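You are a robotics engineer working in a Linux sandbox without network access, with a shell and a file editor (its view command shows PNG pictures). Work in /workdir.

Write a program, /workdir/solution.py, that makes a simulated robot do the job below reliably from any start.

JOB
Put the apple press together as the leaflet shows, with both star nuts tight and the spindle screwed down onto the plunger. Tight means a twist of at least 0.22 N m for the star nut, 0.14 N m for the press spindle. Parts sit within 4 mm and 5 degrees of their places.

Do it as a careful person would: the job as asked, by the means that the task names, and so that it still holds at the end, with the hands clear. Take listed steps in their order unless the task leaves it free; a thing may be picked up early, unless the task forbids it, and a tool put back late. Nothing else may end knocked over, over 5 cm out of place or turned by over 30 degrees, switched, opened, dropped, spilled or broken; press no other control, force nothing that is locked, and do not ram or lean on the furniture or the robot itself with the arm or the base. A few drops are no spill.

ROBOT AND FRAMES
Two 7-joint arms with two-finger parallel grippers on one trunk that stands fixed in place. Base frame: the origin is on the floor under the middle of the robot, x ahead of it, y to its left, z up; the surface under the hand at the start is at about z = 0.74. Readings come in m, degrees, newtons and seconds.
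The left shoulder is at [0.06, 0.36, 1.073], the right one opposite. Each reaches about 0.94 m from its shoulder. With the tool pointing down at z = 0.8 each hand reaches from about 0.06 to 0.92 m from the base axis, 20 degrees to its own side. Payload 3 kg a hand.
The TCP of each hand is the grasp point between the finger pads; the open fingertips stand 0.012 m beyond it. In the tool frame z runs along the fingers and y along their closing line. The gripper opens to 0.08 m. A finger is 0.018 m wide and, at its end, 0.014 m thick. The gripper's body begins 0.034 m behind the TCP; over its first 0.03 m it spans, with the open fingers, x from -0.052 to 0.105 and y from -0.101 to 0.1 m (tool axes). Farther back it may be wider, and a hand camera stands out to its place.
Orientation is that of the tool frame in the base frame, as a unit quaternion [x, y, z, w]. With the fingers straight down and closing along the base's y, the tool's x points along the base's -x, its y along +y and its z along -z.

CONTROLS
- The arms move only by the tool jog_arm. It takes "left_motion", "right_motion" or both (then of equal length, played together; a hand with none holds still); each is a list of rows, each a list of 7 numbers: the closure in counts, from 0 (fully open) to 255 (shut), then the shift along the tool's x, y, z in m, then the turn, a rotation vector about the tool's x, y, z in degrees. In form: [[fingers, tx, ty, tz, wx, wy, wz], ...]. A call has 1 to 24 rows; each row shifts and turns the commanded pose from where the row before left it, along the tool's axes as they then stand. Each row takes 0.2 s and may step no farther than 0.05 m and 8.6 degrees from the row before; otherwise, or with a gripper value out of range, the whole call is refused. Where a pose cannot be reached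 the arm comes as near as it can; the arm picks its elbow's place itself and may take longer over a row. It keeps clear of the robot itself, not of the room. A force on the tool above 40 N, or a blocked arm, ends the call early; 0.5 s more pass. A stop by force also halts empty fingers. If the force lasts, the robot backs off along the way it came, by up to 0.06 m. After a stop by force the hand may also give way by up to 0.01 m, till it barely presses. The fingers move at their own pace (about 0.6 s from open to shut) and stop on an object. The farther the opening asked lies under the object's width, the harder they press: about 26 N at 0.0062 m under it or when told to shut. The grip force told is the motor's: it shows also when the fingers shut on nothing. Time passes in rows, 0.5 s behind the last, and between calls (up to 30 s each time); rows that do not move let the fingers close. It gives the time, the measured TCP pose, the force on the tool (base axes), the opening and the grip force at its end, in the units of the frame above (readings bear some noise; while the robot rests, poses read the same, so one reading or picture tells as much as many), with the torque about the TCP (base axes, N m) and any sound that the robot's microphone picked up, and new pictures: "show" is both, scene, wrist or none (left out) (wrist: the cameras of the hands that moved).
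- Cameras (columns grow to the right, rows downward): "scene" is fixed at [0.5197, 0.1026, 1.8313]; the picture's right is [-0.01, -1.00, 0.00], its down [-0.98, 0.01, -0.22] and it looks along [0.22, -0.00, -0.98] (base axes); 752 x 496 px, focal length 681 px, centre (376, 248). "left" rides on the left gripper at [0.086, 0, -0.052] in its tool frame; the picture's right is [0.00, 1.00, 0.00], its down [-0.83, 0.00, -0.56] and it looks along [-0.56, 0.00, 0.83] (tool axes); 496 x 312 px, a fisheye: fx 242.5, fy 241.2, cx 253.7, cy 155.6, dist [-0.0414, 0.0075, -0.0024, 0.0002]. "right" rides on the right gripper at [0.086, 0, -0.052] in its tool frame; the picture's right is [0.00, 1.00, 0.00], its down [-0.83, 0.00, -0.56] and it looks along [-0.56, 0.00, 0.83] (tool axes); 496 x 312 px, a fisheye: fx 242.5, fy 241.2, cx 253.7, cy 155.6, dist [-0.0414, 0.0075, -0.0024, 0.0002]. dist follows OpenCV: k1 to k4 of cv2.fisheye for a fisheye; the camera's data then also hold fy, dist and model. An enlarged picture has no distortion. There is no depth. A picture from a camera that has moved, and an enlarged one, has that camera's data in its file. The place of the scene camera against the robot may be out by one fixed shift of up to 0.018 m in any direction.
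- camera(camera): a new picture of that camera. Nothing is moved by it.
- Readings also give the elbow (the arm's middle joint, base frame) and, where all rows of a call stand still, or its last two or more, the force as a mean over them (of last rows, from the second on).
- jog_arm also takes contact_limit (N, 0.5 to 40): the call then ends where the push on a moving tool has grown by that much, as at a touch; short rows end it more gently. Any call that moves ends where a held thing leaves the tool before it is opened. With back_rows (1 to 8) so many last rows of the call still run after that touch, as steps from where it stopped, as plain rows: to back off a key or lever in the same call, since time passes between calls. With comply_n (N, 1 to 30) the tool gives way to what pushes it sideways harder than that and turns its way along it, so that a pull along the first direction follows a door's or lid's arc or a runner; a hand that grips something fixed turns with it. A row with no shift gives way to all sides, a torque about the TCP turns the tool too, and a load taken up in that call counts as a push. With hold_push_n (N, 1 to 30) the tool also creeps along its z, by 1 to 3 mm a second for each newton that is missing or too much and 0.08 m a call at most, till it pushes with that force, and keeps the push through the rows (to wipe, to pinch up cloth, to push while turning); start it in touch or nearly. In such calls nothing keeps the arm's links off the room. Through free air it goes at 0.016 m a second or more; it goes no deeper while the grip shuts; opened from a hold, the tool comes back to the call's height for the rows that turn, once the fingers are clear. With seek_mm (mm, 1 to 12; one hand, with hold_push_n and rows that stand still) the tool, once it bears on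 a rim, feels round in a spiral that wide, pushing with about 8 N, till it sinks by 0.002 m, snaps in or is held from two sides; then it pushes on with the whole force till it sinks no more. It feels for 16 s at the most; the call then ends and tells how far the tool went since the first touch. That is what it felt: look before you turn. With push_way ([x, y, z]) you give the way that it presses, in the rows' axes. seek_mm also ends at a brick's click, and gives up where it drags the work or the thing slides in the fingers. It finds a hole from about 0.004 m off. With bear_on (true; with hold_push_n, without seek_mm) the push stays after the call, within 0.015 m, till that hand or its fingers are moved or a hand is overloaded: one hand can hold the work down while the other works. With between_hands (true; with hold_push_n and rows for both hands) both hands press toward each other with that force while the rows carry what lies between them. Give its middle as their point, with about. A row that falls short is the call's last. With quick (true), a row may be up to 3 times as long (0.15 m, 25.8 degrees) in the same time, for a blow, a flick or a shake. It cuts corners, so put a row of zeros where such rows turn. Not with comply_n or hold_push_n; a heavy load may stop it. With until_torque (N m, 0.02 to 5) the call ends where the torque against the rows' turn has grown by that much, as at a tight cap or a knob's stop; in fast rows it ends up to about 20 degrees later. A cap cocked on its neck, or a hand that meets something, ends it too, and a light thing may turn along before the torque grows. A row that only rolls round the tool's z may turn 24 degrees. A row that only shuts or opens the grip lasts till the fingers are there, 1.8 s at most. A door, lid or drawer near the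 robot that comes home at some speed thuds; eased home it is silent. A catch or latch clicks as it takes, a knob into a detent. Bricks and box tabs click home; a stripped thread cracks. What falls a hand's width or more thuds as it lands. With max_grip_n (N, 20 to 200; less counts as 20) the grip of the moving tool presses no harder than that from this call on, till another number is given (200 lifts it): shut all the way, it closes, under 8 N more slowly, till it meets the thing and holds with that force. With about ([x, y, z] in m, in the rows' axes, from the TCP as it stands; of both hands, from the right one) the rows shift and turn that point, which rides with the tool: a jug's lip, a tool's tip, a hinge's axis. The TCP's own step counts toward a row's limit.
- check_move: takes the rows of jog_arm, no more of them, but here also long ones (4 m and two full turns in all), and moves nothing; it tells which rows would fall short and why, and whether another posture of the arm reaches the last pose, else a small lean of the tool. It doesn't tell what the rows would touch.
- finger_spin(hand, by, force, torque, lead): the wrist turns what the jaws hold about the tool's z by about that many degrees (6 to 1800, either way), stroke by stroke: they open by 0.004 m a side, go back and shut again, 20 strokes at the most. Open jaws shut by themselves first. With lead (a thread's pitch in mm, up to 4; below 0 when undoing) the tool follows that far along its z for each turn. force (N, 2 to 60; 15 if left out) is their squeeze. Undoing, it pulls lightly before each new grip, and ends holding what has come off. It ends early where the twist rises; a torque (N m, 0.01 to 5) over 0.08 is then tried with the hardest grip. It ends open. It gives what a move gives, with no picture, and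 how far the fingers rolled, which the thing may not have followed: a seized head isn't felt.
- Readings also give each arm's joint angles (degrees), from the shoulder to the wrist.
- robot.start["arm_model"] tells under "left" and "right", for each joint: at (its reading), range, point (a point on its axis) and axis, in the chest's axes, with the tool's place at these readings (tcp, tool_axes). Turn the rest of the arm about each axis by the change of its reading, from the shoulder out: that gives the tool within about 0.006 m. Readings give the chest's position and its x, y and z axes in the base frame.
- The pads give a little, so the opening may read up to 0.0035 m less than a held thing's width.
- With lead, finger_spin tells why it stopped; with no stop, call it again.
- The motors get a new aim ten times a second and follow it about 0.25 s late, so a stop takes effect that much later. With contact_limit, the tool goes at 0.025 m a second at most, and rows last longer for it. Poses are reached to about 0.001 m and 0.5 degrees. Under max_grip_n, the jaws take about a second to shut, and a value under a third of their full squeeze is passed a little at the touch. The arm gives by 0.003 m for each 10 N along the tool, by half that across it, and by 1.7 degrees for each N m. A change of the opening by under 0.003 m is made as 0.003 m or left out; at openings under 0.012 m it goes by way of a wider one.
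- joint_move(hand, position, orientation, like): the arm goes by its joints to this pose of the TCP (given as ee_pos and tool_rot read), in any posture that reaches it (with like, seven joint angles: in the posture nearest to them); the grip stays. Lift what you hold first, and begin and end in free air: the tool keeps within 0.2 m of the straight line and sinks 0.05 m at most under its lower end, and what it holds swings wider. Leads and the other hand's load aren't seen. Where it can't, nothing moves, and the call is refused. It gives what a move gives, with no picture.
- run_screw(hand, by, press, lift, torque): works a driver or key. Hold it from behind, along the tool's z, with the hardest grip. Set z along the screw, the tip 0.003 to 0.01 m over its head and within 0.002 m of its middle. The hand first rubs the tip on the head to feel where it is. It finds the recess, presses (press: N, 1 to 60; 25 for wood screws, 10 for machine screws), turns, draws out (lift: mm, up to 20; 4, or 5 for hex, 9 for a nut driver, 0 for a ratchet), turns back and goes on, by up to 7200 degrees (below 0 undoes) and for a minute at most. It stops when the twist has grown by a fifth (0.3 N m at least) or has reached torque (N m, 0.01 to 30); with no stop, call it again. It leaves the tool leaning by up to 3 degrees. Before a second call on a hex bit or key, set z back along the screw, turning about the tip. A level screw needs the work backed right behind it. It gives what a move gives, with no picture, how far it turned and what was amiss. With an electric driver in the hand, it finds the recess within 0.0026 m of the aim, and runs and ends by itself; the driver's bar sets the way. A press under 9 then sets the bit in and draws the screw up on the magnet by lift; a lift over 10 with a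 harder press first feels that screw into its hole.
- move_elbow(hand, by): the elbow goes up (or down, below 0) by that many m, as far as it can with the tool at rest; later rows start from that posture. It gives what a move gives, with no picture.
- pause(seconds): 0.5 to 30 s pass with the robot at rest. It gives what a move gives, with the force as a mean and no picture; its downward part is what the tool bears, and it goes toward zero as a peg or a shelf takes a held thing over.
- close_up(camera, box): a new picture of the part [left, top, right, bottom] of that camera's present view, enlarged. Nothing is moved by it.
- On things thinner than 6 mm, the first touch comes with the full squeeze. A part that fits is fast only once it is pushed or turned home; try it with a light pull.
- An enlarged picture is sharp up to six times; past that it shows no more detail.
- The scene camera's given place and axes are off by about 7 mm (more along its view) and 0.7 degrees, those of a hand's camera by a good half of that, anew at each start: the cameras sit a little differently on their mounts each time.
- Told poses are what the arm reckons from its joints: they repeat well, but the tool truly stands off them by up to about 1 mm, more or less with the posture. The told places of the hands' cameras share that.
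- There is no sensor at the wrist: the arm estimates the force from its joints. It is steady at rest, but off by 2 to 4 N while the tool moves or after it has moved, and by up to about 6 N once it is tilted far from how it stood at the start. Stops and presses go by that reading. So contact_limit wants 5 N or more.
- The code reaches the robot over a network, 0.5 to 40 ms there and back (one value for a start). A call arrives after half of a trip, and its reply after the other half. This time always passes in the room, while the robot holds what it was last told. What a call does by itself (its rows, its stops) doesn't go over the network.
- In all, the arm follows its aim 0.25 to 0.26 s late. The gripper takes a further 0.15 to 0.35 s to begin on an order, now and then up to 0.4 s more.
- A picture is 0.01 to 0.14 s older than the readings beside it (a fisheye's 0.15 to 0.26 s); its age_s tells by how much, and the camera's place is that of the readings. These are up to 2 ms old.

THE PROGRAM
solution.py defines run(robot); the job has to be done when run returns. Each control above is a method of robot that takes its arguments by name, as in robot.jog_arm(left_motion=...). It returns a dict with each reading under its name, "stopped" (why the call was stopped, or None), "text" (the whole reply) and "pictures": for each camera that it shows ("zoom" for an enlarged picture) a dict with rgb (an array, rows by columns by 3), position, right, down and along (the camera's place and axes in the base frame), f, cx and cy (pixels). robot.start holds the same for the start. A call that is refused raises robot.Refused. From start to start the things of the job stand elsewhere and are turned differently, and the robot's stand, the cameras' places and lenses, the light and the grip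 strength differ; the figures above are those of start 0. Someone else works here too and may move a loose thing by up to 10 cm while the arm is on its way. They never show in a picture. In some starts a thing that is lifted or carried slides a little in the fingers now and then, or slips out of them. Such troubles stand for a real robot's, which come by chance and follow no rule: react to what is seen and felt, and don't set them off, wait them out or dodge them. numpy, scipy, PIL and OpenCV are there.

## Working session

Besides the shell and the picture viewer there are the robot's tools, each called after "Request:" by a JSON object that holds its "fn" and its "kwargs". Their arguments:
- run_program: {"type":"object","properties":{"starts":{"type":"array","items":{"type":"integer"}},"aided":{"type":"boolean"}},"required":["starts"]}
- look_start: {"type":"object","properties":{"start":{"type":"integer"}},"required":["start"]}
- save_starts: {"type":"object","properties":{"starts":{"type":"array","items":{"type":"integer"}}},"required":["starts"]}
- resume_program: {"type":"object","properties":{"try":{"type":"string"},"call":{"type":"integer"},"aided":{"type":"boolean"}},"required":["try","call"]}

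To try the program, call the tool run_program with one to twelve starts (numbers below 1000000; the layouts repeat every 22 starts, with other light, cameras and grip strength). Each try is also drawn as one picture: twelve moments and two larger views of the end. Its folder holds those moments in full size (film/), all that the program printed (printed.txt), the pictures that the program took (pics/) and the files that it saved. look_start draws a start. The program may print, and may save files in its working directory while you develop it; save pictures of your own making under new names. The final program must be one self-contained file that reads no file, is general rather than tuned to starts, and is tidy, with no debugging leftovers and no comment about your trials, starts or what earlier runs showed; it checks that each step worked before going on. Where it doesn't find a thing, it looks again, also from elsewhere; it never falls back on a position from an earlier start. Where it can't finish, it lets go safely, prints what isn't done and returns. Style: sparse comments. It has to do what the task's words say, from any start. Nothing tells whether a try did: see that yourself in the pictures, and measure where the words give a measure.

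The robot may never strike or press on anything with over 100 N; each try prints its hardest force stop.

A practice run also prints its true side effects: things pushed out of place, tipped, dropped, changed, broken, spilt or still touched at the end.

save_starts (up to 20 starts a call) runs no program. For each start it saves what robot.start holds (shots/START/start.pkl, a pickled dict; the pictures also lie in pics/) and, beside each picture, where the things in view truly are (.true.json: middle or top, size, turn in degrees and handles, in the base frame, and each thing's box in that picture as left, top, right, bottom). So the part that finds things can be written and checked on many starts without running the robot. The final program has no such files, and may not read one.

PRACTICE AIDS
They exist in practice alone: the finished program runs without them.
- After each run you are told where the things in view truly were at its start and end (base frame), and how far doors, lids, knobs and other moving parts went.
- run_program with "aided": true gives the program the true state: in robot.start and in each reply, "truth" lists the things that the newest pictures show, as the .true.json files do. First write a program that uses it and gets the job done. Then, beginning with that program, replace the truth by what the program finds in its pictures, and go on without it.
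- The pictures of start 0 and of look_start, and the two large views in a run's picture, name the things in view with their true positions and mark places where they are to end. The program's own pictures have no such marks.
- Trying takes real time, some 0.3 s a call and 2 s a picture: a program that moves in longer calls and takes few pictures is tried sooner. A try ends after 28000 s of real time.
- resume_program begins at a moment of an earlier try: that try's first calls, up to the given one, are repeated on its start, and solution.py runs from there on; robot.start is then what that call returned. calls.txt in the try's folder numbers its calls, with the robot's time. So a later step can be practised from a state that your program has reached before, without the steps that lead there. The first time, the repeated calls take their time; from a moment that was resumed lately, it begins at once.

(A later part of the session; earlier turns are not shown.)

View /workdir/v/a.png

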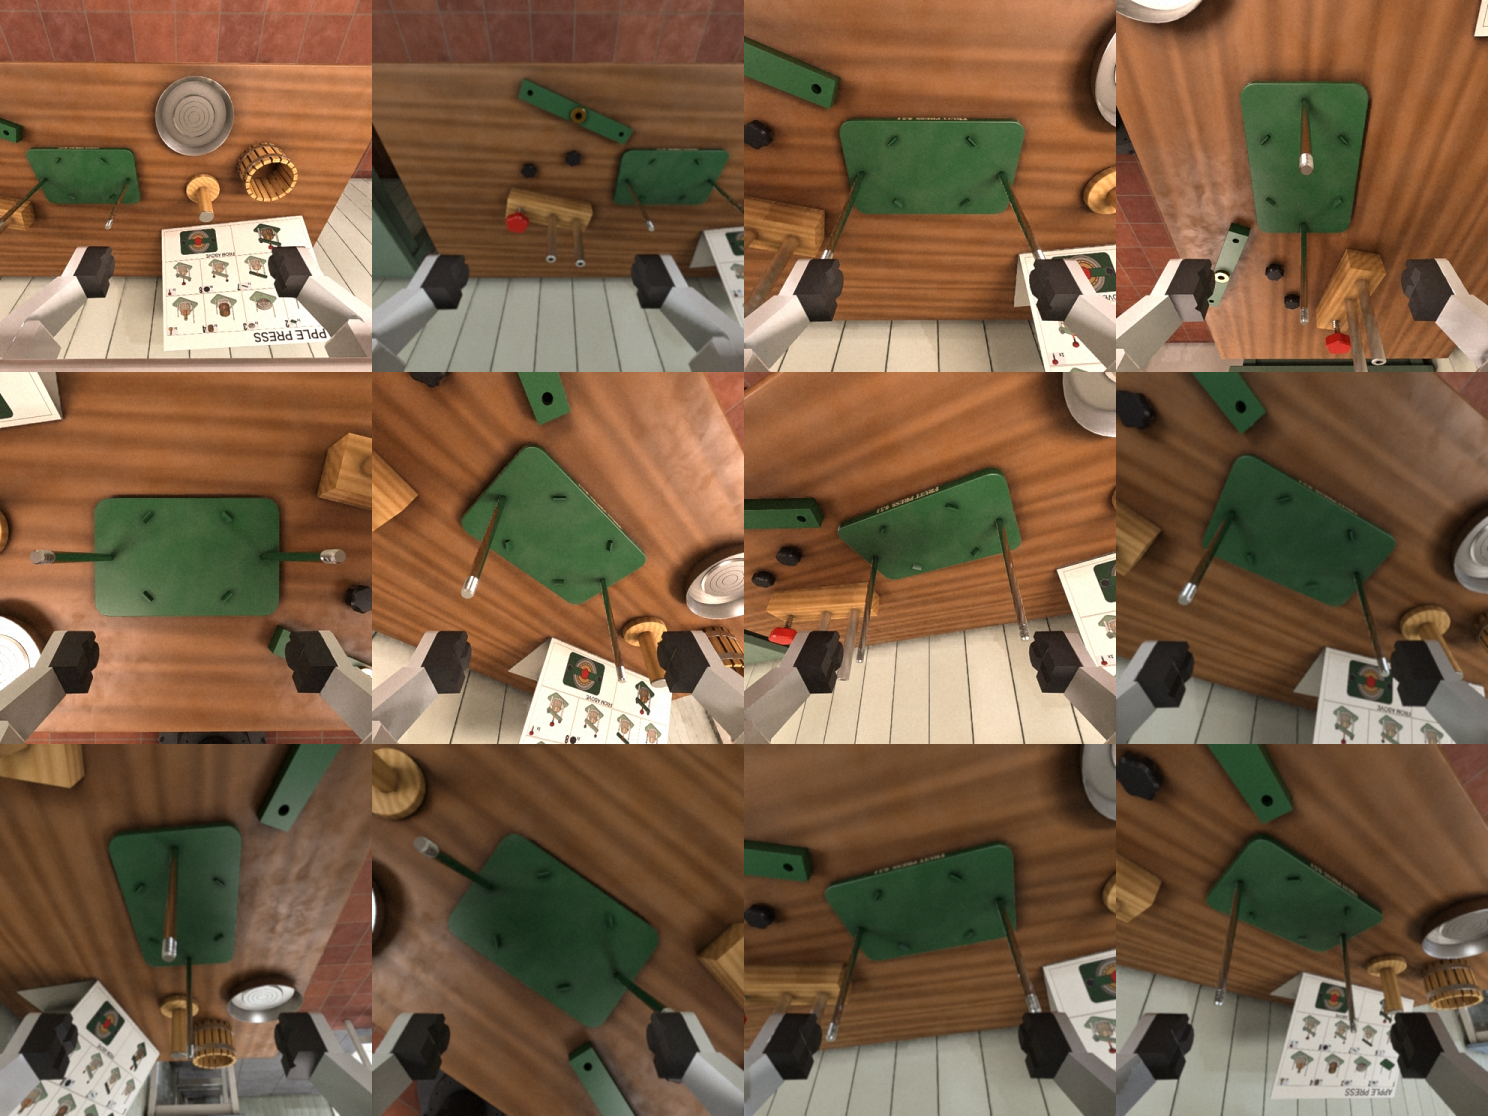

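Request:
{"fn": "run_program", "kwargs": {"starts": [0,3,4,5,6,7,8,9,10,11,12,13], "aided": true}}

```text
start 0: the program ran to its end; ended at 254 s after 178 calls; force stops 0; side effects: none; picture: runs/021_start0/film.png
truly, at the start (base frame, m): juice dish middle [0.668, 0.342, 0.755], turned -94.0 degrees; slatted cage middle [0.823, 0.479, 0.782], turned -90.0 degrees; press plunger middle [0.824, 0.348, 0.798], turned -106.0 degrees; spacer tube middle [0.9, -0.151, 0.851], turned -114.0 degrees; spacer tube middle [0.873, -0.21, 0.851], turned -114.0 degrees; cross beam middle [0.616, -0.179, 0.755], turned -102.0 degrees; star nut middle [0.737, -0.125, 0.751], turned -65.0 degrees; star nut middle [0.706, -0.224, 0.751], turned -56.0 degrees; press spindle middle [0.839, -0.287, 0.792], turned -114.0 degrees; peg block middle [0.869, -0.219, 0.78], turned -114.0 degrees; apple press base middle [0.77, 0.11, 0.832], turned -90.0 degrees
truly, at the end (base frame, m): juice dish middle [0.603, 0.381, 0.755], turned -94.0 degrees; slatted cage middle [0.822, 0.48, 0.782], turned -89.0 degrees; press plunger middle [0.825, 0.349, 0.798], turned -106.0 degrees; spacer tube middle [0.9, -0.151, 0.851], turned -114.0 degrees; spacer tube middle [0.873, -0.21, 0.851], turned -114.0 degrees; cross beam middle [0.618, -0.179, 0.755], turned -102.0 degrees; star nut middle [0.737, -0.125, 0.751], turned -65.0 degrees; star nut middle [0.706, -0.224, 0.751], turned -55.0 degrees; press spindle middle [0.841, -0.287, 0.792], turned -114.0 degrees; peg block middle [0.87, -0.219, 0.78], turned -114.0 degrees
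BLOCKED juice dish {'name': 'juice dish', 'centre': [0.603, 0.381, 0.755], 'size': [0.16, 0.16, 0.031], 'yaw': -94.0, 'tilt': 0, 'foot_top_z': [0.74, 0.771]}
ok slatted cage ff 25.9 w 0.0104
ok press plunger ff 25.9 w 0.0337
ok cross beam ff 25.9 w 0.0359
ok star nut ff 25.5 w 0.0355
ok spacer tube ff 26.1 w 0.0207
ok press spindle ff 26.1 w 0.0529

start 3: the program ran to its end; ended at 257 s after 182 calls; force stops 0; side effects: none; picture: runs/021_start3/film.png
truly, at the start (base frame, m): juice dish middle [0.623, 0.341, 0.755], turned -94.0 degrees; slatted cage middle [0.839, 0.506, 0.782], turned -88.0 degrees; press plunger middle [0.787, 0.341, 0.798], turned -105.0 degrees; spacer tube middle [0.813, -0.123, 0.851], turned -94.0 degrees; spacer tube middle [0.809, -0.188, 0.851], turned -94.0 degrees; cross beam middle [0.627, -0.103, 0.755], turned -91.0 degrees; star nut middle [0.709, -0.089, 0.751], turned -75.0 degrees; star nut middle [0.695, -0.175, 0.751], turned -93.0 degrees; press spindle middle [0.804, -0.273, 0.792], turned -94.0 degrees; peg block middle [0.808, -0.198, 0.78], turned -94.0 degrees; apple press base middle [0.77, 0.11, 0.832], turned -90.0 degrees
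truly, at the end (base frame, m): juice dish middle [0.62, 0.337, 0.755], turned -97.0 degrees; slatted cage middle [0.838, 0.506, 0.782], turned -87.0 degrees; press plunger middle [0.788, 0.341, 0.798], turned -105.0 degrees; spacer tube middle [0.814, -0.123, 0.851], turned -94.0 degrees; spacer tube middle [0.809, -0.188, 0.851], turned -93.0 degrees; cross beam middle [0.627, -0.103, 0.755], turned -91.0 degrees; star nut middle [0.709, -0.089, 0.751], turned -75.0 degrees; star nut middle [0.705, -0.274, 0.751], turned -93.0 degrees; press spindle middle [0.804, -0.274, 0.792], turned -94.0 degrees; peg block middle [0.809, -0.198, 0.78], turned -94.0 degrees
ok juice dish ff 31.8 w 0.004
ok slatted cage ff 31.3 w 0.0101
ok press plunger ff 32.4 w 0.0337
ok cross beam ff 31.9 w 0.036
MOVED LATE star nut [ 0.695 -0.175  0.74 ] {'name': 'star nut', 'centre': [0.709, -0.089, 0.751], 'size': [0.036, 0.036, 0.022], 'yaw': -75.0, 'tilt': 0, 'foot_top_z': [0.74, 0.762]}
SLIP star nut leg 0 dt 1.9 [  0.   0. -60.] tilt 0 yaw 0.0 w 0.0 0.0 p [ 0.695  -0.1744  0.8143] None []
   ends {'name': 'star nut', 'centre': [0.709, -0.089, 0.751], 'size': [0.036, 0.036, 0.022], 'yaw': -75.0, 'tilt': 0, 'foot_top_z': [0.74, 0.762]}
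ok spacer tube ff 32.0 w 0.0207
ok press spindle ff 31.5 w 0.0529

start 4: the program ran to its end; ended at 256 s after 180 calls; force stops 0; side effects: none; picture: runs/021_start4/film.png
truly, at the start (base frame, m): juice dish middle [0.64, 0.338, 0.755], turned -87.0 degrees; slatted cage middle [0.816, 0.489, 0.782], turned -121.0 degrees; press plunger middle [0.827, 0.315, 0.798], turned -89.0 degrees; spacer tube middle [0.793, -0.113, 0.851], turned -69.0 degrees; spacer tube middle [0.817, -0.173, 0.851], turned -69.0 degrees; cross beam middle [0.596, -0.08, 0.755], turned -77.0 degrees; star nut middle [0.699, -0.071, 0.751], turned -66.0 degrees; star nut middle [0.686, -0.171, 0.751], turned -88.0 degrees; press spindle middle [0.848, -0.252, 0.792], turned -69.0 degrees; peg block middle [0.821, -0.183, 0.78], turned -69.0 degrees
truly, at the end (base frame, m): juice dish middle [0.637, 0.34, 0.755], turned -85.0 degrees; slatted cage middle [0.813, 0.489, 0.782], turned -123.0 degrees; press plunger middle [0.829, 0.315, 0.798], turned -89.0 degrees; spacer tube middle [0.794, -0.112, 0.851], turned -69.0 degrees; spacer tube middle [0.816, -0.174, 0.851], turned -69.0 degrees; cross beam middle [0.596, -0.08, 0.755], turned -77.0 degrees; star nut middle [0.699, -0.071, 0.751], turned -66.0 degrees; star nut middle [0.686, -0.17, 0.751], turned -87.0 degrees; press spindle middle [0.848, -0.252, 0.792], turned -69.0 degrees; peg block middle [0.821, -0.183, 0.78], turned -69.0 degrees; apple press base middle [0.77, 0.11, 0.832], turned -90.0 degrees
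ok juice dish ff 36.9 w 0.0043
ok slatted cage ff 36.8 w 0.0091
ok press plunger ff 36.7 w 0.0336
ok cross beam ff 36.8 w 0.036
ok star nut ff 37.1 w 0.0355
ok spacer tube ff 37.2 w 0.0204
BLOCKED press spindle {'name': 'press spindle', 'centre': [0.849, -0.252, 0.793], 'size': [0.053, 0.053, 0.096], 'yaw': -69.0, 'tilt': 2, 'foot_top_z': [0.744, 0.841]}

start 5: the program ran to its end; ended at 278 s after 194 calls; force stops 0; side effects: none; picture: runs/021_start5/film.png
truly, at the start (base frame, m): juice dish middle [0.659, 0.337, 0.755], turned -85.0 degrees; slatted cage middle [0.788, 0.511, 0.782], turned -80.0 degrees; press plunger middle [0.853, 0.326, 0.798], turned -107.0 degrees; spacer tube middle [0.804, -0.094, 0.851], turned -84.0 degrees; spacer tube middle [0.811, -0.159, 0.851], turned -84.0 degrees; cross beam middle [0.595, -0.146, 0.755], turned -74.0 degrees; star nut middle [0.699, -0.138, 0.751], turned -119.0 degrees; star nut middle [0.69, -0.204, 0.751], turned -95.0 degrees; press spindle middle [0.82, -0.243, 0.792], turned -84.0 degrees; apple press base middle [0.77, 0.11, 0.832], turned -90.0 degrees
truly, at the end (base frame, m): juice dish middle [0.655, 0.34, 0.755], turned -82.0 degrees; slatted cage middle [0.785, 0.512, 0.782], turned -79.0 degrees; press plunger middle [0.853, 0.327, 0.798], turned -107.0 degrees; spacer tube middle [0.805, -0.095, 0.851], turned -84.0 degrees; spacer tube middle [0.811, -0.159, 0.851], turned -84.0 degrees; cross beam middle [0.596, -0.146, 0.755], turned -74.0 degrees; star nut middle [0.699, -0.138, 0.751], turned -119.0 degrees; star nut middle [0.691, -0.204, 0.751], turned -95.0 degrees; press spindle middle [0.823, -0.243, 0.792], turned -84.0 degrees; peg block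 middle [0.812, -0.169, 0.78], turned -84.0 degrees; apple press base middle [0.77, 0.11, 0.832], turned -90.0 degrees
ok juice dish ff 20.2 w 0.0038
ok slatted cage ff 21.2 w 0.0087
ok press plunger ff 21.0 w 0.0339
ok cross beam ff 21.0 w 0.036
ok star nut ff 20.8 w 0.0357
ok spacer tube ff 21.1 w 0.0209
ok press spindle ff 20.6 w 0.0528

start 6: the program ran to its end; ended at 270 s after 194 calls; force stops 0; side effects: none; picture: runs/021_start6/film.png
truly, at the start (base frame, m): juice dish middle [0.66, 0.35, 0.755], turned -90.0 degrees; slatted cage middle [0.807, 0.542, 0.782], turned -63.0 degrees; press plunger middle [0.836, 0.385, 0.798], turned -81.0 degrees; spacer tube middle [0.87, -0.159, 0.851], turned -115.0 degrees; spacer tube middle [0.843, -0.218, 0.851], turned -115.0 degrees; cross beam middle [0.609, -0.125, 0.755], turned -107.0 degrees; star nut middle [0.788, -0.072, 0.751], turned -128.0 degrees; star nut middle [0.719, -0.126, 0.751], turned -97.0 degrees; press spindle middle [0.807, -0.295, 0.792], turned -115.0 degrees; apple press base middle [0.77, 0.11, 0.832], turned -90.0 degrees
truly, at the end (base frame, m): juice dish middle [0.659, 0.349, 0.755], turned -90.0 degrees; slatted cage middle [0.806, 0.542, 0.782], turned -63.0 degrees; press plunger middle [0.838, 0.385, 0.798], turned -81.0 degrees; spacer tube middle [0.871, -0.159, 0.851], turned -115.0 degrees; spacer tube middle [0.843, -0.218, 0.851], turned -116.0 degrees; cross beam middle [0.612, -0.126, 0.755], turned -107.0 degrees; star nut middle [0.788, -0.072, 0.751], turned -128.0 degrees; star nut middle [0.72, -0.126, 0.751], turned -97.0 degrees; press spindle middle [0.807, -0.294, 0.792], turned -115.0 degrees; peg block middle [0.839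, -0.227, 0.78], turned -115.0 degrees
ok juice dish ff 37.4 w 0.0045
ok slatted cage ff 36.4 w 0.01
ok press plunger ff 37.2 w 0.0335
ok cross beam ff 36.7 w 0.036
ok star nut ff 37.1 w 0.0352
ok spacer tube ff 37.2 w 0.0208
ok press spindle ff 37.4 w 0.0527

start 7: the program ran to its end; ended at 233 s after 168 calls; force stops 0; side effects: none; picture: runs/021_start7/film.png
truly, at the start (base frame, m): juice dish middle [0.639, 0.339, 0.755], turned -89.0 degrees; slatted cage middle [0.662, 0.52, 0.782], turned -60.0 degrees; press plunger middle [0.824, 0.354, 0.798], turned -76.0 degrees; spacer tube middle [0.884, -0.126, 0.851], turned -125.0 degrees; spacer tube middle [0.846, -0.178, 0.851], turned -125.0 degrees; cross beam middle [0.616, -0.148, 0.755], turned -84.0 degrees; star nut middle [0.691, -0.093, 0.751], turned -69.0 degrees; star nut middle [0.704, -0.166, 0.751], turned -81.0 degrees; press spindle middle [0.797, -0.248, 0.792], turned -125.0 degrees
truly, at the end (base frame, m): juice dish middle [0.639, 0.339, 0.755], turned -89.0 degrees; slatted cage middle [0.661, 0.521, 0.782], turned -59.0 degrees; press plunger middle [0.825, 0.354, 0.798], turned -76.0 degrees; spacer tube middle [0.884, -0.126, 0.851], turned -125.0 degrees; spacer tube middle [0.846, -0.178, 0.851], turned -142.0 degrees; cross beam middle [0.618, -0.148, 0.755], turned -84.0 degrees; star nut middle [0.692, -0.093, 0.751], turned -69.0 degrees; star nut middle [0.704, -0.166, 0.751], turned -81.0 degrees; press spindle middle [0.798, -0.277, 0.833], turned -126.0 degrees; peg block middle [0.841, -0.187, 0.78], turned -125.0 degrees
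BLOCKED juice dish {'name': 'juice dish', 'centre': [0.639, 0.339, 0.755], 'size': [0.16, 0.16, 0.031], 'yaw': -89.0, 'tilt': 0, 'foot_top_z': [0.74, 0.771]}
ok slatted cage ff 28.9 w 0.0094
ok press plunger ff 29.1 w 0.0336
ok cross beam ff 28.7 w 0.036
ok star nut ff 28.7 w 0.0353
SLIP spacer tube leg 0 dt 1.7 [ -1.  -1. -57.] tilt 0 yaw -16.0 w 0.0206 0.0 p [ 0.8481 -0.1777  0.9562] stopped in row 6 (right hand): the held thing left the tool; the commanded pose is now the measured one []
   ends {'name': 'spacer tube', 'centre': [0.847, -0.179, 0.851], 'size': [0.021, 0.021, 0.133], 'yaw': -141.0, 'tilt': 0, 'foot_top_z': [0.785, 0.918]}
ok press spindle ff 29.1 w 0.0528

start 8: the program ran to its end; ended at 251 s after 185 calls; force stops 0; side effects: none; picture: runs/021_start8/film.png
truly, at the start (base frame, m): juice dish middle [0.629, 0.343, 0.755], turned -87.0 degrees; slatted cage middle [0.764, 0.522, 0.782], turned -81.0 degrees; press plunger middle [0.82, 0.377, 0.798], turned -91.0 degrees; spacer tube middle [0.797, -0.15, 0.851], turned -86.0 degrees; spacer tube middle [0.802, -0.214, 0.851], turned -86.0 degrees; cross beam middle [0.638, -0.209, 0.755], turned -84.0 degrees; star nut middle [0.722, -0.112, 0.751], turned -102.0 degrees; star nut middle [0.709, -0.209, 0.751], turned -82.0 degrees; press spindle middle [0.809, -0.299, 0.792], turned -86.0 degrees; peg block middle [0.803, -0.224, 0.78], turned -86.0 degrees; apple press base middle [0.77, 0.11, 0.832], turned -90.0 degrees
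truly, at the end (base frame, m): juice dish middle [0.627, 0.343, 0.755], turned -87.0 degrees; slatted cage middle [0.75, 0.511, 0.782], turned -72.0 degrees; press plunger middle [0.821, 0.375, 0.798], turned -91.0 degrees; spacer tube middle [0.798, -0.149, 0.851], turned -86.0 degrees; spacer tube middle [0.802, -0.214, 0.851], turned -85.0 degrees; cross beam middle [0.639, -0.209, 0.755], turned -84.0 degrees; star nut middle [0.722, -0.112, 0.751], turned -102.0 degrees; star nut middle [0.709, -0.207, 0.751], turned -78.0 degrees; press spindle middle [0.811, -0.298, 0.792], turned -86.0 degrees; peg block middle [0.803, -0.224, 0.78], turned -86.0 degrees
ok juice dish ff 38.8 w 0.0042
SLIP slatted cage leg 0 dt 1.7 [-19.   4. -39.] tilt 22 yaw 0.0 w 0.0091 0.0087 p [0.7115 0.5223 0.8719] None []
SLIP slatted cage leg 1 dt 2.8 [ 86.   9. -67.] tilt 0 yaw 9.0 w 0.0091 0.0 p [0.614  0.5029 0.8785] stopped in row 3 (left hand): the held thing left the tool; the commanded pose is now the measured one []
   ends {'name': 'slatted cage', 'centre': [0.75, 0.511, 0.782], 'size': [0.111, 0.111, 0.085], 'yaw': -72.0, 'tilt': 0, 'foot_top_z': [0.74, 0.825]}
SLIP press plunger leg 0 dt 1.9 [  1.   0. -20.] tilt 1 yaw 0.0 w 0.0338 0.0331 p [0.82   0.3771 0.8965] None []
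ok press plunger ff 39.1 w 0.0338
ok cross beam ff 38.6 w 0.0361
ok star nut ff 38.9 w 0.035
ok spacer tube ff 38.8 w 0.0205
ok press spindle ff 39.0 w 0.0528

start 9: the program ran to its end; ended at 228 s after 169 calls; force stops 0; side effects: none; picture: runs/021_start9/film.png
truly, at the start (base frame, m): juice dish middle [0.636, 0.333, 0.755], turned -91.0 degrees; slatted cage middle [0.71, 0.534, 0.782], turned -117.0 degrees; press plunger middle [0.794, 0.366, 0.798], turned -74.0 degrees; spacer tube middle [0.822, -0.078, 0.851], turned -82.0 degrees; spacer tube middle [0.831, -0.143, 0.851], turned -82.0 degrees; cross beam middle [0.58, -0.144, 0.755], turned -99.0 degrees; star nut middle [0.672, -0.073, 0.751], turned -98.0 degrees; star nut middle [0.667, -0.243, 0.751], turned -96.0 degrees; press spindle middle [0.843, -0.227, 0.792], turned -82.0 degrees; peg block middle [0.832, -0.152, 0.78], turned -82.0 degrees; apple press base middle [0.77, 0.11, 0.832], turned -90.0 degrees
truly, at the end (base frame, m): juice dish middle [0.634, 0.332, 0.755], turned -92.0 degrees; slatted cage middle [0.756, 0.59, 0.782], turned -115.0 degrees; press plunger middle [0.795, 0.367, 0.798], turned -74.0 degrees; spacer tube middle [0.822, -0.078, 0.851], turned -82.0 degrees; spacer tube middle [0.831, -0.143, 0.851], turned -82.0 degrees; cross beam middle [0.583, -0.145, 0.755], turned -99.0 degrees; star nut middle [0.672, -0.073, 0.751], turned -98.0 degrees; star nut middle [0.668, -0.244, 0.751], turned -96.0 degrees; press spindle middle [0.844, -0.229, 0.792], turned -83.0 degrees; peg block middle [0.833, -0.152, 0.78], turned -82.0 degrees; apple press base middle [0.77, 0.11, 0.832], turned -90.0 degrees
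ok juice dish ff 27.3 w 0.0046
MOVED slatted cage [0.71  0.534 0.74 ] [0.721 0.547 0.74 ] {'name': 'slatted cage', 'centre': [0.721, 0.547, 0.783], 'size': [0.111, 0.111, 0.085], 'yaw': -117.0, 'tilt': 0, 'foot_top_z': [0.74, 0.825]}
MOVED LATE slatted cage [0.721 0.547 0.74 ] {'name': 'slatted cage', 'centre': [0.756, 0.59, 0.782], 'size': [0.111, 0.111, 0.085], 'yaw': -115.0, 'tilt': 0, 'foot_top_z': [0.74, 0.825]}
SLIP slatted cage leg 0 dt 1.7 [ -0.   0. -59.] tilt 0 yaw 0.0 w 0.0 0.0 p [0.6694 0.5469 0.8715] None []
   ends {'name': 'slatted cage', 'centre': [0.756, 0.59, 0.782], 'size': [0.111, 0.111, 0.085], 'yaw': -115.0, 'tilt': 0, 'foot_top_z': [0.74, 0.825]}
ok press plunger ff 27.6 w 0.0337
ok cross beam ff 27.2 w 0.036
ok star nut ff 27.3 w 0.0356
BLOCKED spacer tube {'name': 'spacer tube', 'centre': [0.822, -0.078, 0.851], 'size': [0.021, 0.021, 0.133], 'yaw': -82.0, 'tilt': 0, 'foot_top_z': [0.785, 0.918]}
ok press spindle ff 26.5 w 0.0528

start 10: the program ran to its end; ended at 266 s after 186 calls; force stops 0; side effects: none; picture: runs/021_start10/film.png
truly, at the start (base frame, m): juice dish middle [0.63, 0.382, 0.755], turned -89.0 degrees; slatted cage middle [0.798, 0.523, 0.782], turned -108.0 degrees; press plunger middle [0.783, 0.341, 0.798], turned -111.0 degrees; spacer tube middle [0.784, -0.079, 0.851], turned -90.0 degrees; spacer tube middle [0.785, -0.144, 0.851], turned -90.0 degrees; cross beam middle [0.621, -0.215, 0.755], turned -97.0 degrees; star nut middle [0.703, -0.083, 0.751], turned -96.0 degrees; star nut middle [0.7, -0.234, 0.751], turned -96.0 degrees; press spindle middle [0.786, -0.229, 0.792], turned -90.0 degrees; peg block middle [0.785, -0.154, 0.78], turned -90.0 degrees; apple press base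 middle [0.77, 0.11, 0.832], turned -90.0 degrees
truly, at the end (base frame, m): juice dish middle [0.627, 0.382, 0.755], turned -89.0 degrees; slatted cage middle [0.796, 0.523, 0.782], turned -106.0 degrees; press plunger middle [0.784, 0.341, 0.798], turned -112.0 degrees; spacer tube middle [0.785, -0.079, 0.851], turned -90.0 degrees; spacer tube middle [0.785, -0.144, 0.851], turned -90.0 degrees; cross beam middle [0.623, -0.214, 0.755], turned -97.0 degrees; star nut middle [0.703, -0.083, 0.751], turned -96.0 degrees; star nut middle [0.7, -0.235, 0.751], turned -96.0 degrees; press spindle middle [0.907, 0.105, 0.789], turned -85.0 degrees; apple press base middle [0.77, 0.11, 0.832], turned -90.0 degrees; peg block middle [0.786, -0.154, 0.78], turned -90.0 degrees; leaflet middle [1.022, 0.306, 0.873], turned -86.0 degrees
ok juice dish ff 36.4 w 0.0046
ok slatted cage ff 36.9 w 0.0099
ok press plunger ff 36.5 w 0.0334
ok cross beam ff 37.0 w 0.0361
ok star nut ff 36.8 w 0.0353
ok spacer tube ff 37.4 w 0.0205
MOVED LATE press spindle [ 0.786 -0.229  0.74 ] {'name': 'press spindle', 'centre': [0.79, -0.229, 0.793], 'size': [0.053, 0.053, 0.096], 'yaw': -90.0, 'tilt': 5, 'foot_top_z': [0.743, 0.843]}
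SLIP press spindle leg 2 dt 6.2 [  -0.   -2. -176.] tilt 5 yaw 1.0 w 0.0524 0.0448 p [0.7718 0.099  1.0414] None []
   ends {'name': 'press spindle', 'centre': [0.903, 0.105, 0.79], 'size': [0.053, 0.053, 0.096], 'yaw': -85.0, 'tilt': 176, 'foot_top_z': [0.741, 0.84]}

start 11: the program ran to its end; ended at 229 s after 165 calls; force stops 0; side effects: none; picture: runs/021_start11/film.png
truly, at the start (base frame, m): juice dish middle [0.66, 0.345, 0.755], turned -91.0 degrees; slatted cage middle [0.685, 0.524, 0.782], turned -64.0 degrees; press plunger middle [0.807, 0.384, 0.798], turned -89.0 degrees; spacer tube middle [0.802, -0.084, 0.851], turned -86.0 degrees; spacer tube middle [0.807, -0.149, 0.851], turned -86.0 degrees; cross beam middle [0.59, -0.186, 0.755], turned -103.0 degrees; star nut middle [0.679, -0.15, 0.751], turned -129.0 degrees; star nut middle [0.688, -0.237, 0.751], turned -68.0 degrees; press spindle middle [0.813, -0.234, 0.792], turned -86.0 degrees; peg block middle [0.808, -0.159, 0.78], turned -86.0 degrees; apple press base middle [0.77, 0.11, 0.832], turned -90.0 degrees
truly, at the end (base frame, m): juice dish middle [0.598, 0.329, 0.755], turned -86.0 degrees; slatted cage middle [0.683, 0.524, 0.782], turned -63.0 degrees; press plunger middle [0.807, 0.384, 0.798], turned -89.0 degrees; spacer tube middle [0.803, -0.084, 0.851], turned -86.0 degrees; spacer tube middle [0.807, -0.149, 0.851], turned -86.0 degrees; cross beam middle [0.591, -0.186, 0.755], turned -103.0 degrees; star nut middle [0.68, -0.15, 0.751], turned -129.0 degrees; star nut middle [0.688, -0.237, 0.751], turned -68.0 degrees; press spindle middle [0.814, -0.234, 0.792], turned -86.0 degrees; peg block middle [0.808, -0.159, 0.78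], turned -86.0 degrees; apple press base middle [0.77, 0.11, 0.832], turned -90.0 degrees
MOVED juice dish [0.66  0.345 0.74 ] [0.652 0.342 0.74 ] {'name': 'juice dish', 'centre': [0.652, 0.342, 0.756], 'size': [0.16, 0.16, 0.031], 'yaw': -91.0, 'tilt': 0, 'foot_top_z': [0.74, 0.771]}
BLOCKED juice dish {'name': 'juice dish', 'centre': [0.598, 0.329, 0.755], 'size': [0.16, 0.16, 0.031], 'yaw': -86.0, 'tilt': 0, 'foot_top_z': [0.74, 0.771]}
ok slatted cage ff 33.0 w 0.01
ok press plunger ff 32.5 w 0.0338
ok cross beam ff 33.3 w 0.0359
ok star nut ff 32.9 w 0.0351
BLOCKED spacer tube {'name': 'spacer tube', 'centre': [0.802, -0.084, 0.851], 'size': [0.021, 0.021, 0.133], 'yaw': -86.0, 'tilt': 0, 'foot_top_z': [0.785, 0.918]}
ok press spindle ff 33.2 w 0.0529

start 12: the program ran to its end; ended at 256 s after 178 calls; force stops 0; side effects: none; picture: runs/021_start12/film.png
truly, at the start (base frame, m): juice dish middle [0.626, 0.368, 0.755], turned -94.0 degrees; slatted cage middle [0.823, 0.508, 0.782], turned -92.0 degrees; press plunger middle [0.816, 0.304, 0.798], turned -97.0 degrees; spacer tube middle [0.792, -0.134, 0.851], turned -94.0 degrees; spacer tube middle [0.787, -0.199, 0.851], turned -94.0 degrees; cross beam middle [0.611, -0.16, 0.755], turned -75.0 degrees; star nut middle [0.708, -0.058, 0.751], turned -94.0 degrees; star nut middle [0.699, -0.178, 0.751], turned -100.0 degrees; press spindle middle [0.781, -0.284, 0.792], turned -94.0 degrees; peg block middle [0.786, -0.209, 0.78], turned -94.0 degrees; apple press base middle [0.77, 0.11, 0.832], turned -90.0 degrees
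truly, at the end (base frame, m): juice dish middle [0.626, 0.368, 0.755], turned -94.0 degrees; slatted cage middle [0.821, 0.508, 0.782], turned -93.0 degrees; press plunger middle [0.817, 0.303, 0.798], turned -98.0 degrees; spacer tube middle [0.792, -0.135, 0.851], turned -94.0 degrees; spacer tube middle [0.787, -0.199, 0.851], turned -94.0 degrees; cross beam middle [0.612, -0.159, 0.755], turned -75.0 degrees; star nut middle [0.708, -0.058, 0.751], turned -94.0 degrees; star nut middle [0.698, -0.178, 0.751], turned -100.0 degrees; press spindle middle [0.783, -0.284, 0.792], turned -95.0 degrees; peg block middle [0.787, -0.209, 0.78], turned -94.0 degrees
BLOCKED juice dish {'name': 'juice dish', 'centre': [0.626, 0.368, 0.755], 'size': [0.16, 0.16, 0.031], 'yaw': -94.0, 'tilt': 0, 'foot_top_z': [0.74, 0.771]}
ok slatted cage ff 40.1 w 0.01
ok press plunger ff 39.4 w 0.0335
ok cross beam ff 39.8 w 0.0359
ok star nut ff 40.2 w 0.0351
ok spacer tube ff 39.8 w 0.0208
ok press spindle ff 39.1 w 0.0527

start 13: the program ran to its end; ended at 286 s after 194 calls; force stops 0; side effects: none; picture: runs/021_start13/film.png
truly, at the start (base frame, m): juice dish middle [0.629, 0.349, 0.755], turned -95.0 degrees; slatted cage middle [0.795, 0.538, 0.782], turned -81.0 degrees; press plunger middle [0.802, 0.393, 0.798], turned -109.0 degrees; spacer tube middle [0.817, -0.148, 0.851], turned -79.0 degrees; spacer tube middle [0.83, -0.212, 0.851], turned -79.0 degrees; cross beam middle [0.576, -0.055, 0.755], turned -83.0 degrees; star nut middle [0.673, -0.053, 0.751], turned -84.0 degrees; star nut middle [0.727, -0.217, 0.751], turned -82.0 degrees; press spindle middle [0.846, -0.296, 0.792], turned -79.0 degrees; peg block middle [0.832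, -0.222, 0.78], turned -79.0 degrees; apple press base middle [0.77, 0.11, 0.832], turned -90.0 degrees
truly, at the end (base frame, m): juice dish middle [0.627, 0.342, 0.755], turned -99.0 degrees; slatted cage middle [0.794, 0.537, 0.782], turned -81.0 degrees; press plunger middle [0.803, 0.392, 0.798], turned -109.0 degrees; spacer tube middle [0.818, -0.149, 0.851], turned -79.0 degrees; spacer tube middle [0.83, -0.212, 0.851], turned -79.0 degrees; cross beam middle [0.578, -0.055, 0.755], turned -83.0 degrees; star nut middle [0.673, -0.053, 0.751], turned -84.0 degrees; star nut middle [0.727, -0.217, 0.751], turned -82.0 degrees; press spindle middle [0.847, -0.295, 0.792], turned -79.0 degrees; peg block middle [0.832, -0.222, 0.78], turned -79.0 degrees
ok juice dish ff 32.6 w 0.0035
ok slatted cage ff 32.4 w 0.009
ok press plunger ff 31.7 w 0.0335
ok cross beam ff 32.0 w 0.0359
ok star nut ff 31.6 w 0.0355
ok spacer tube ff 32.0 w 0.0207
ok press spindle ff 31.9 w 0.053
```

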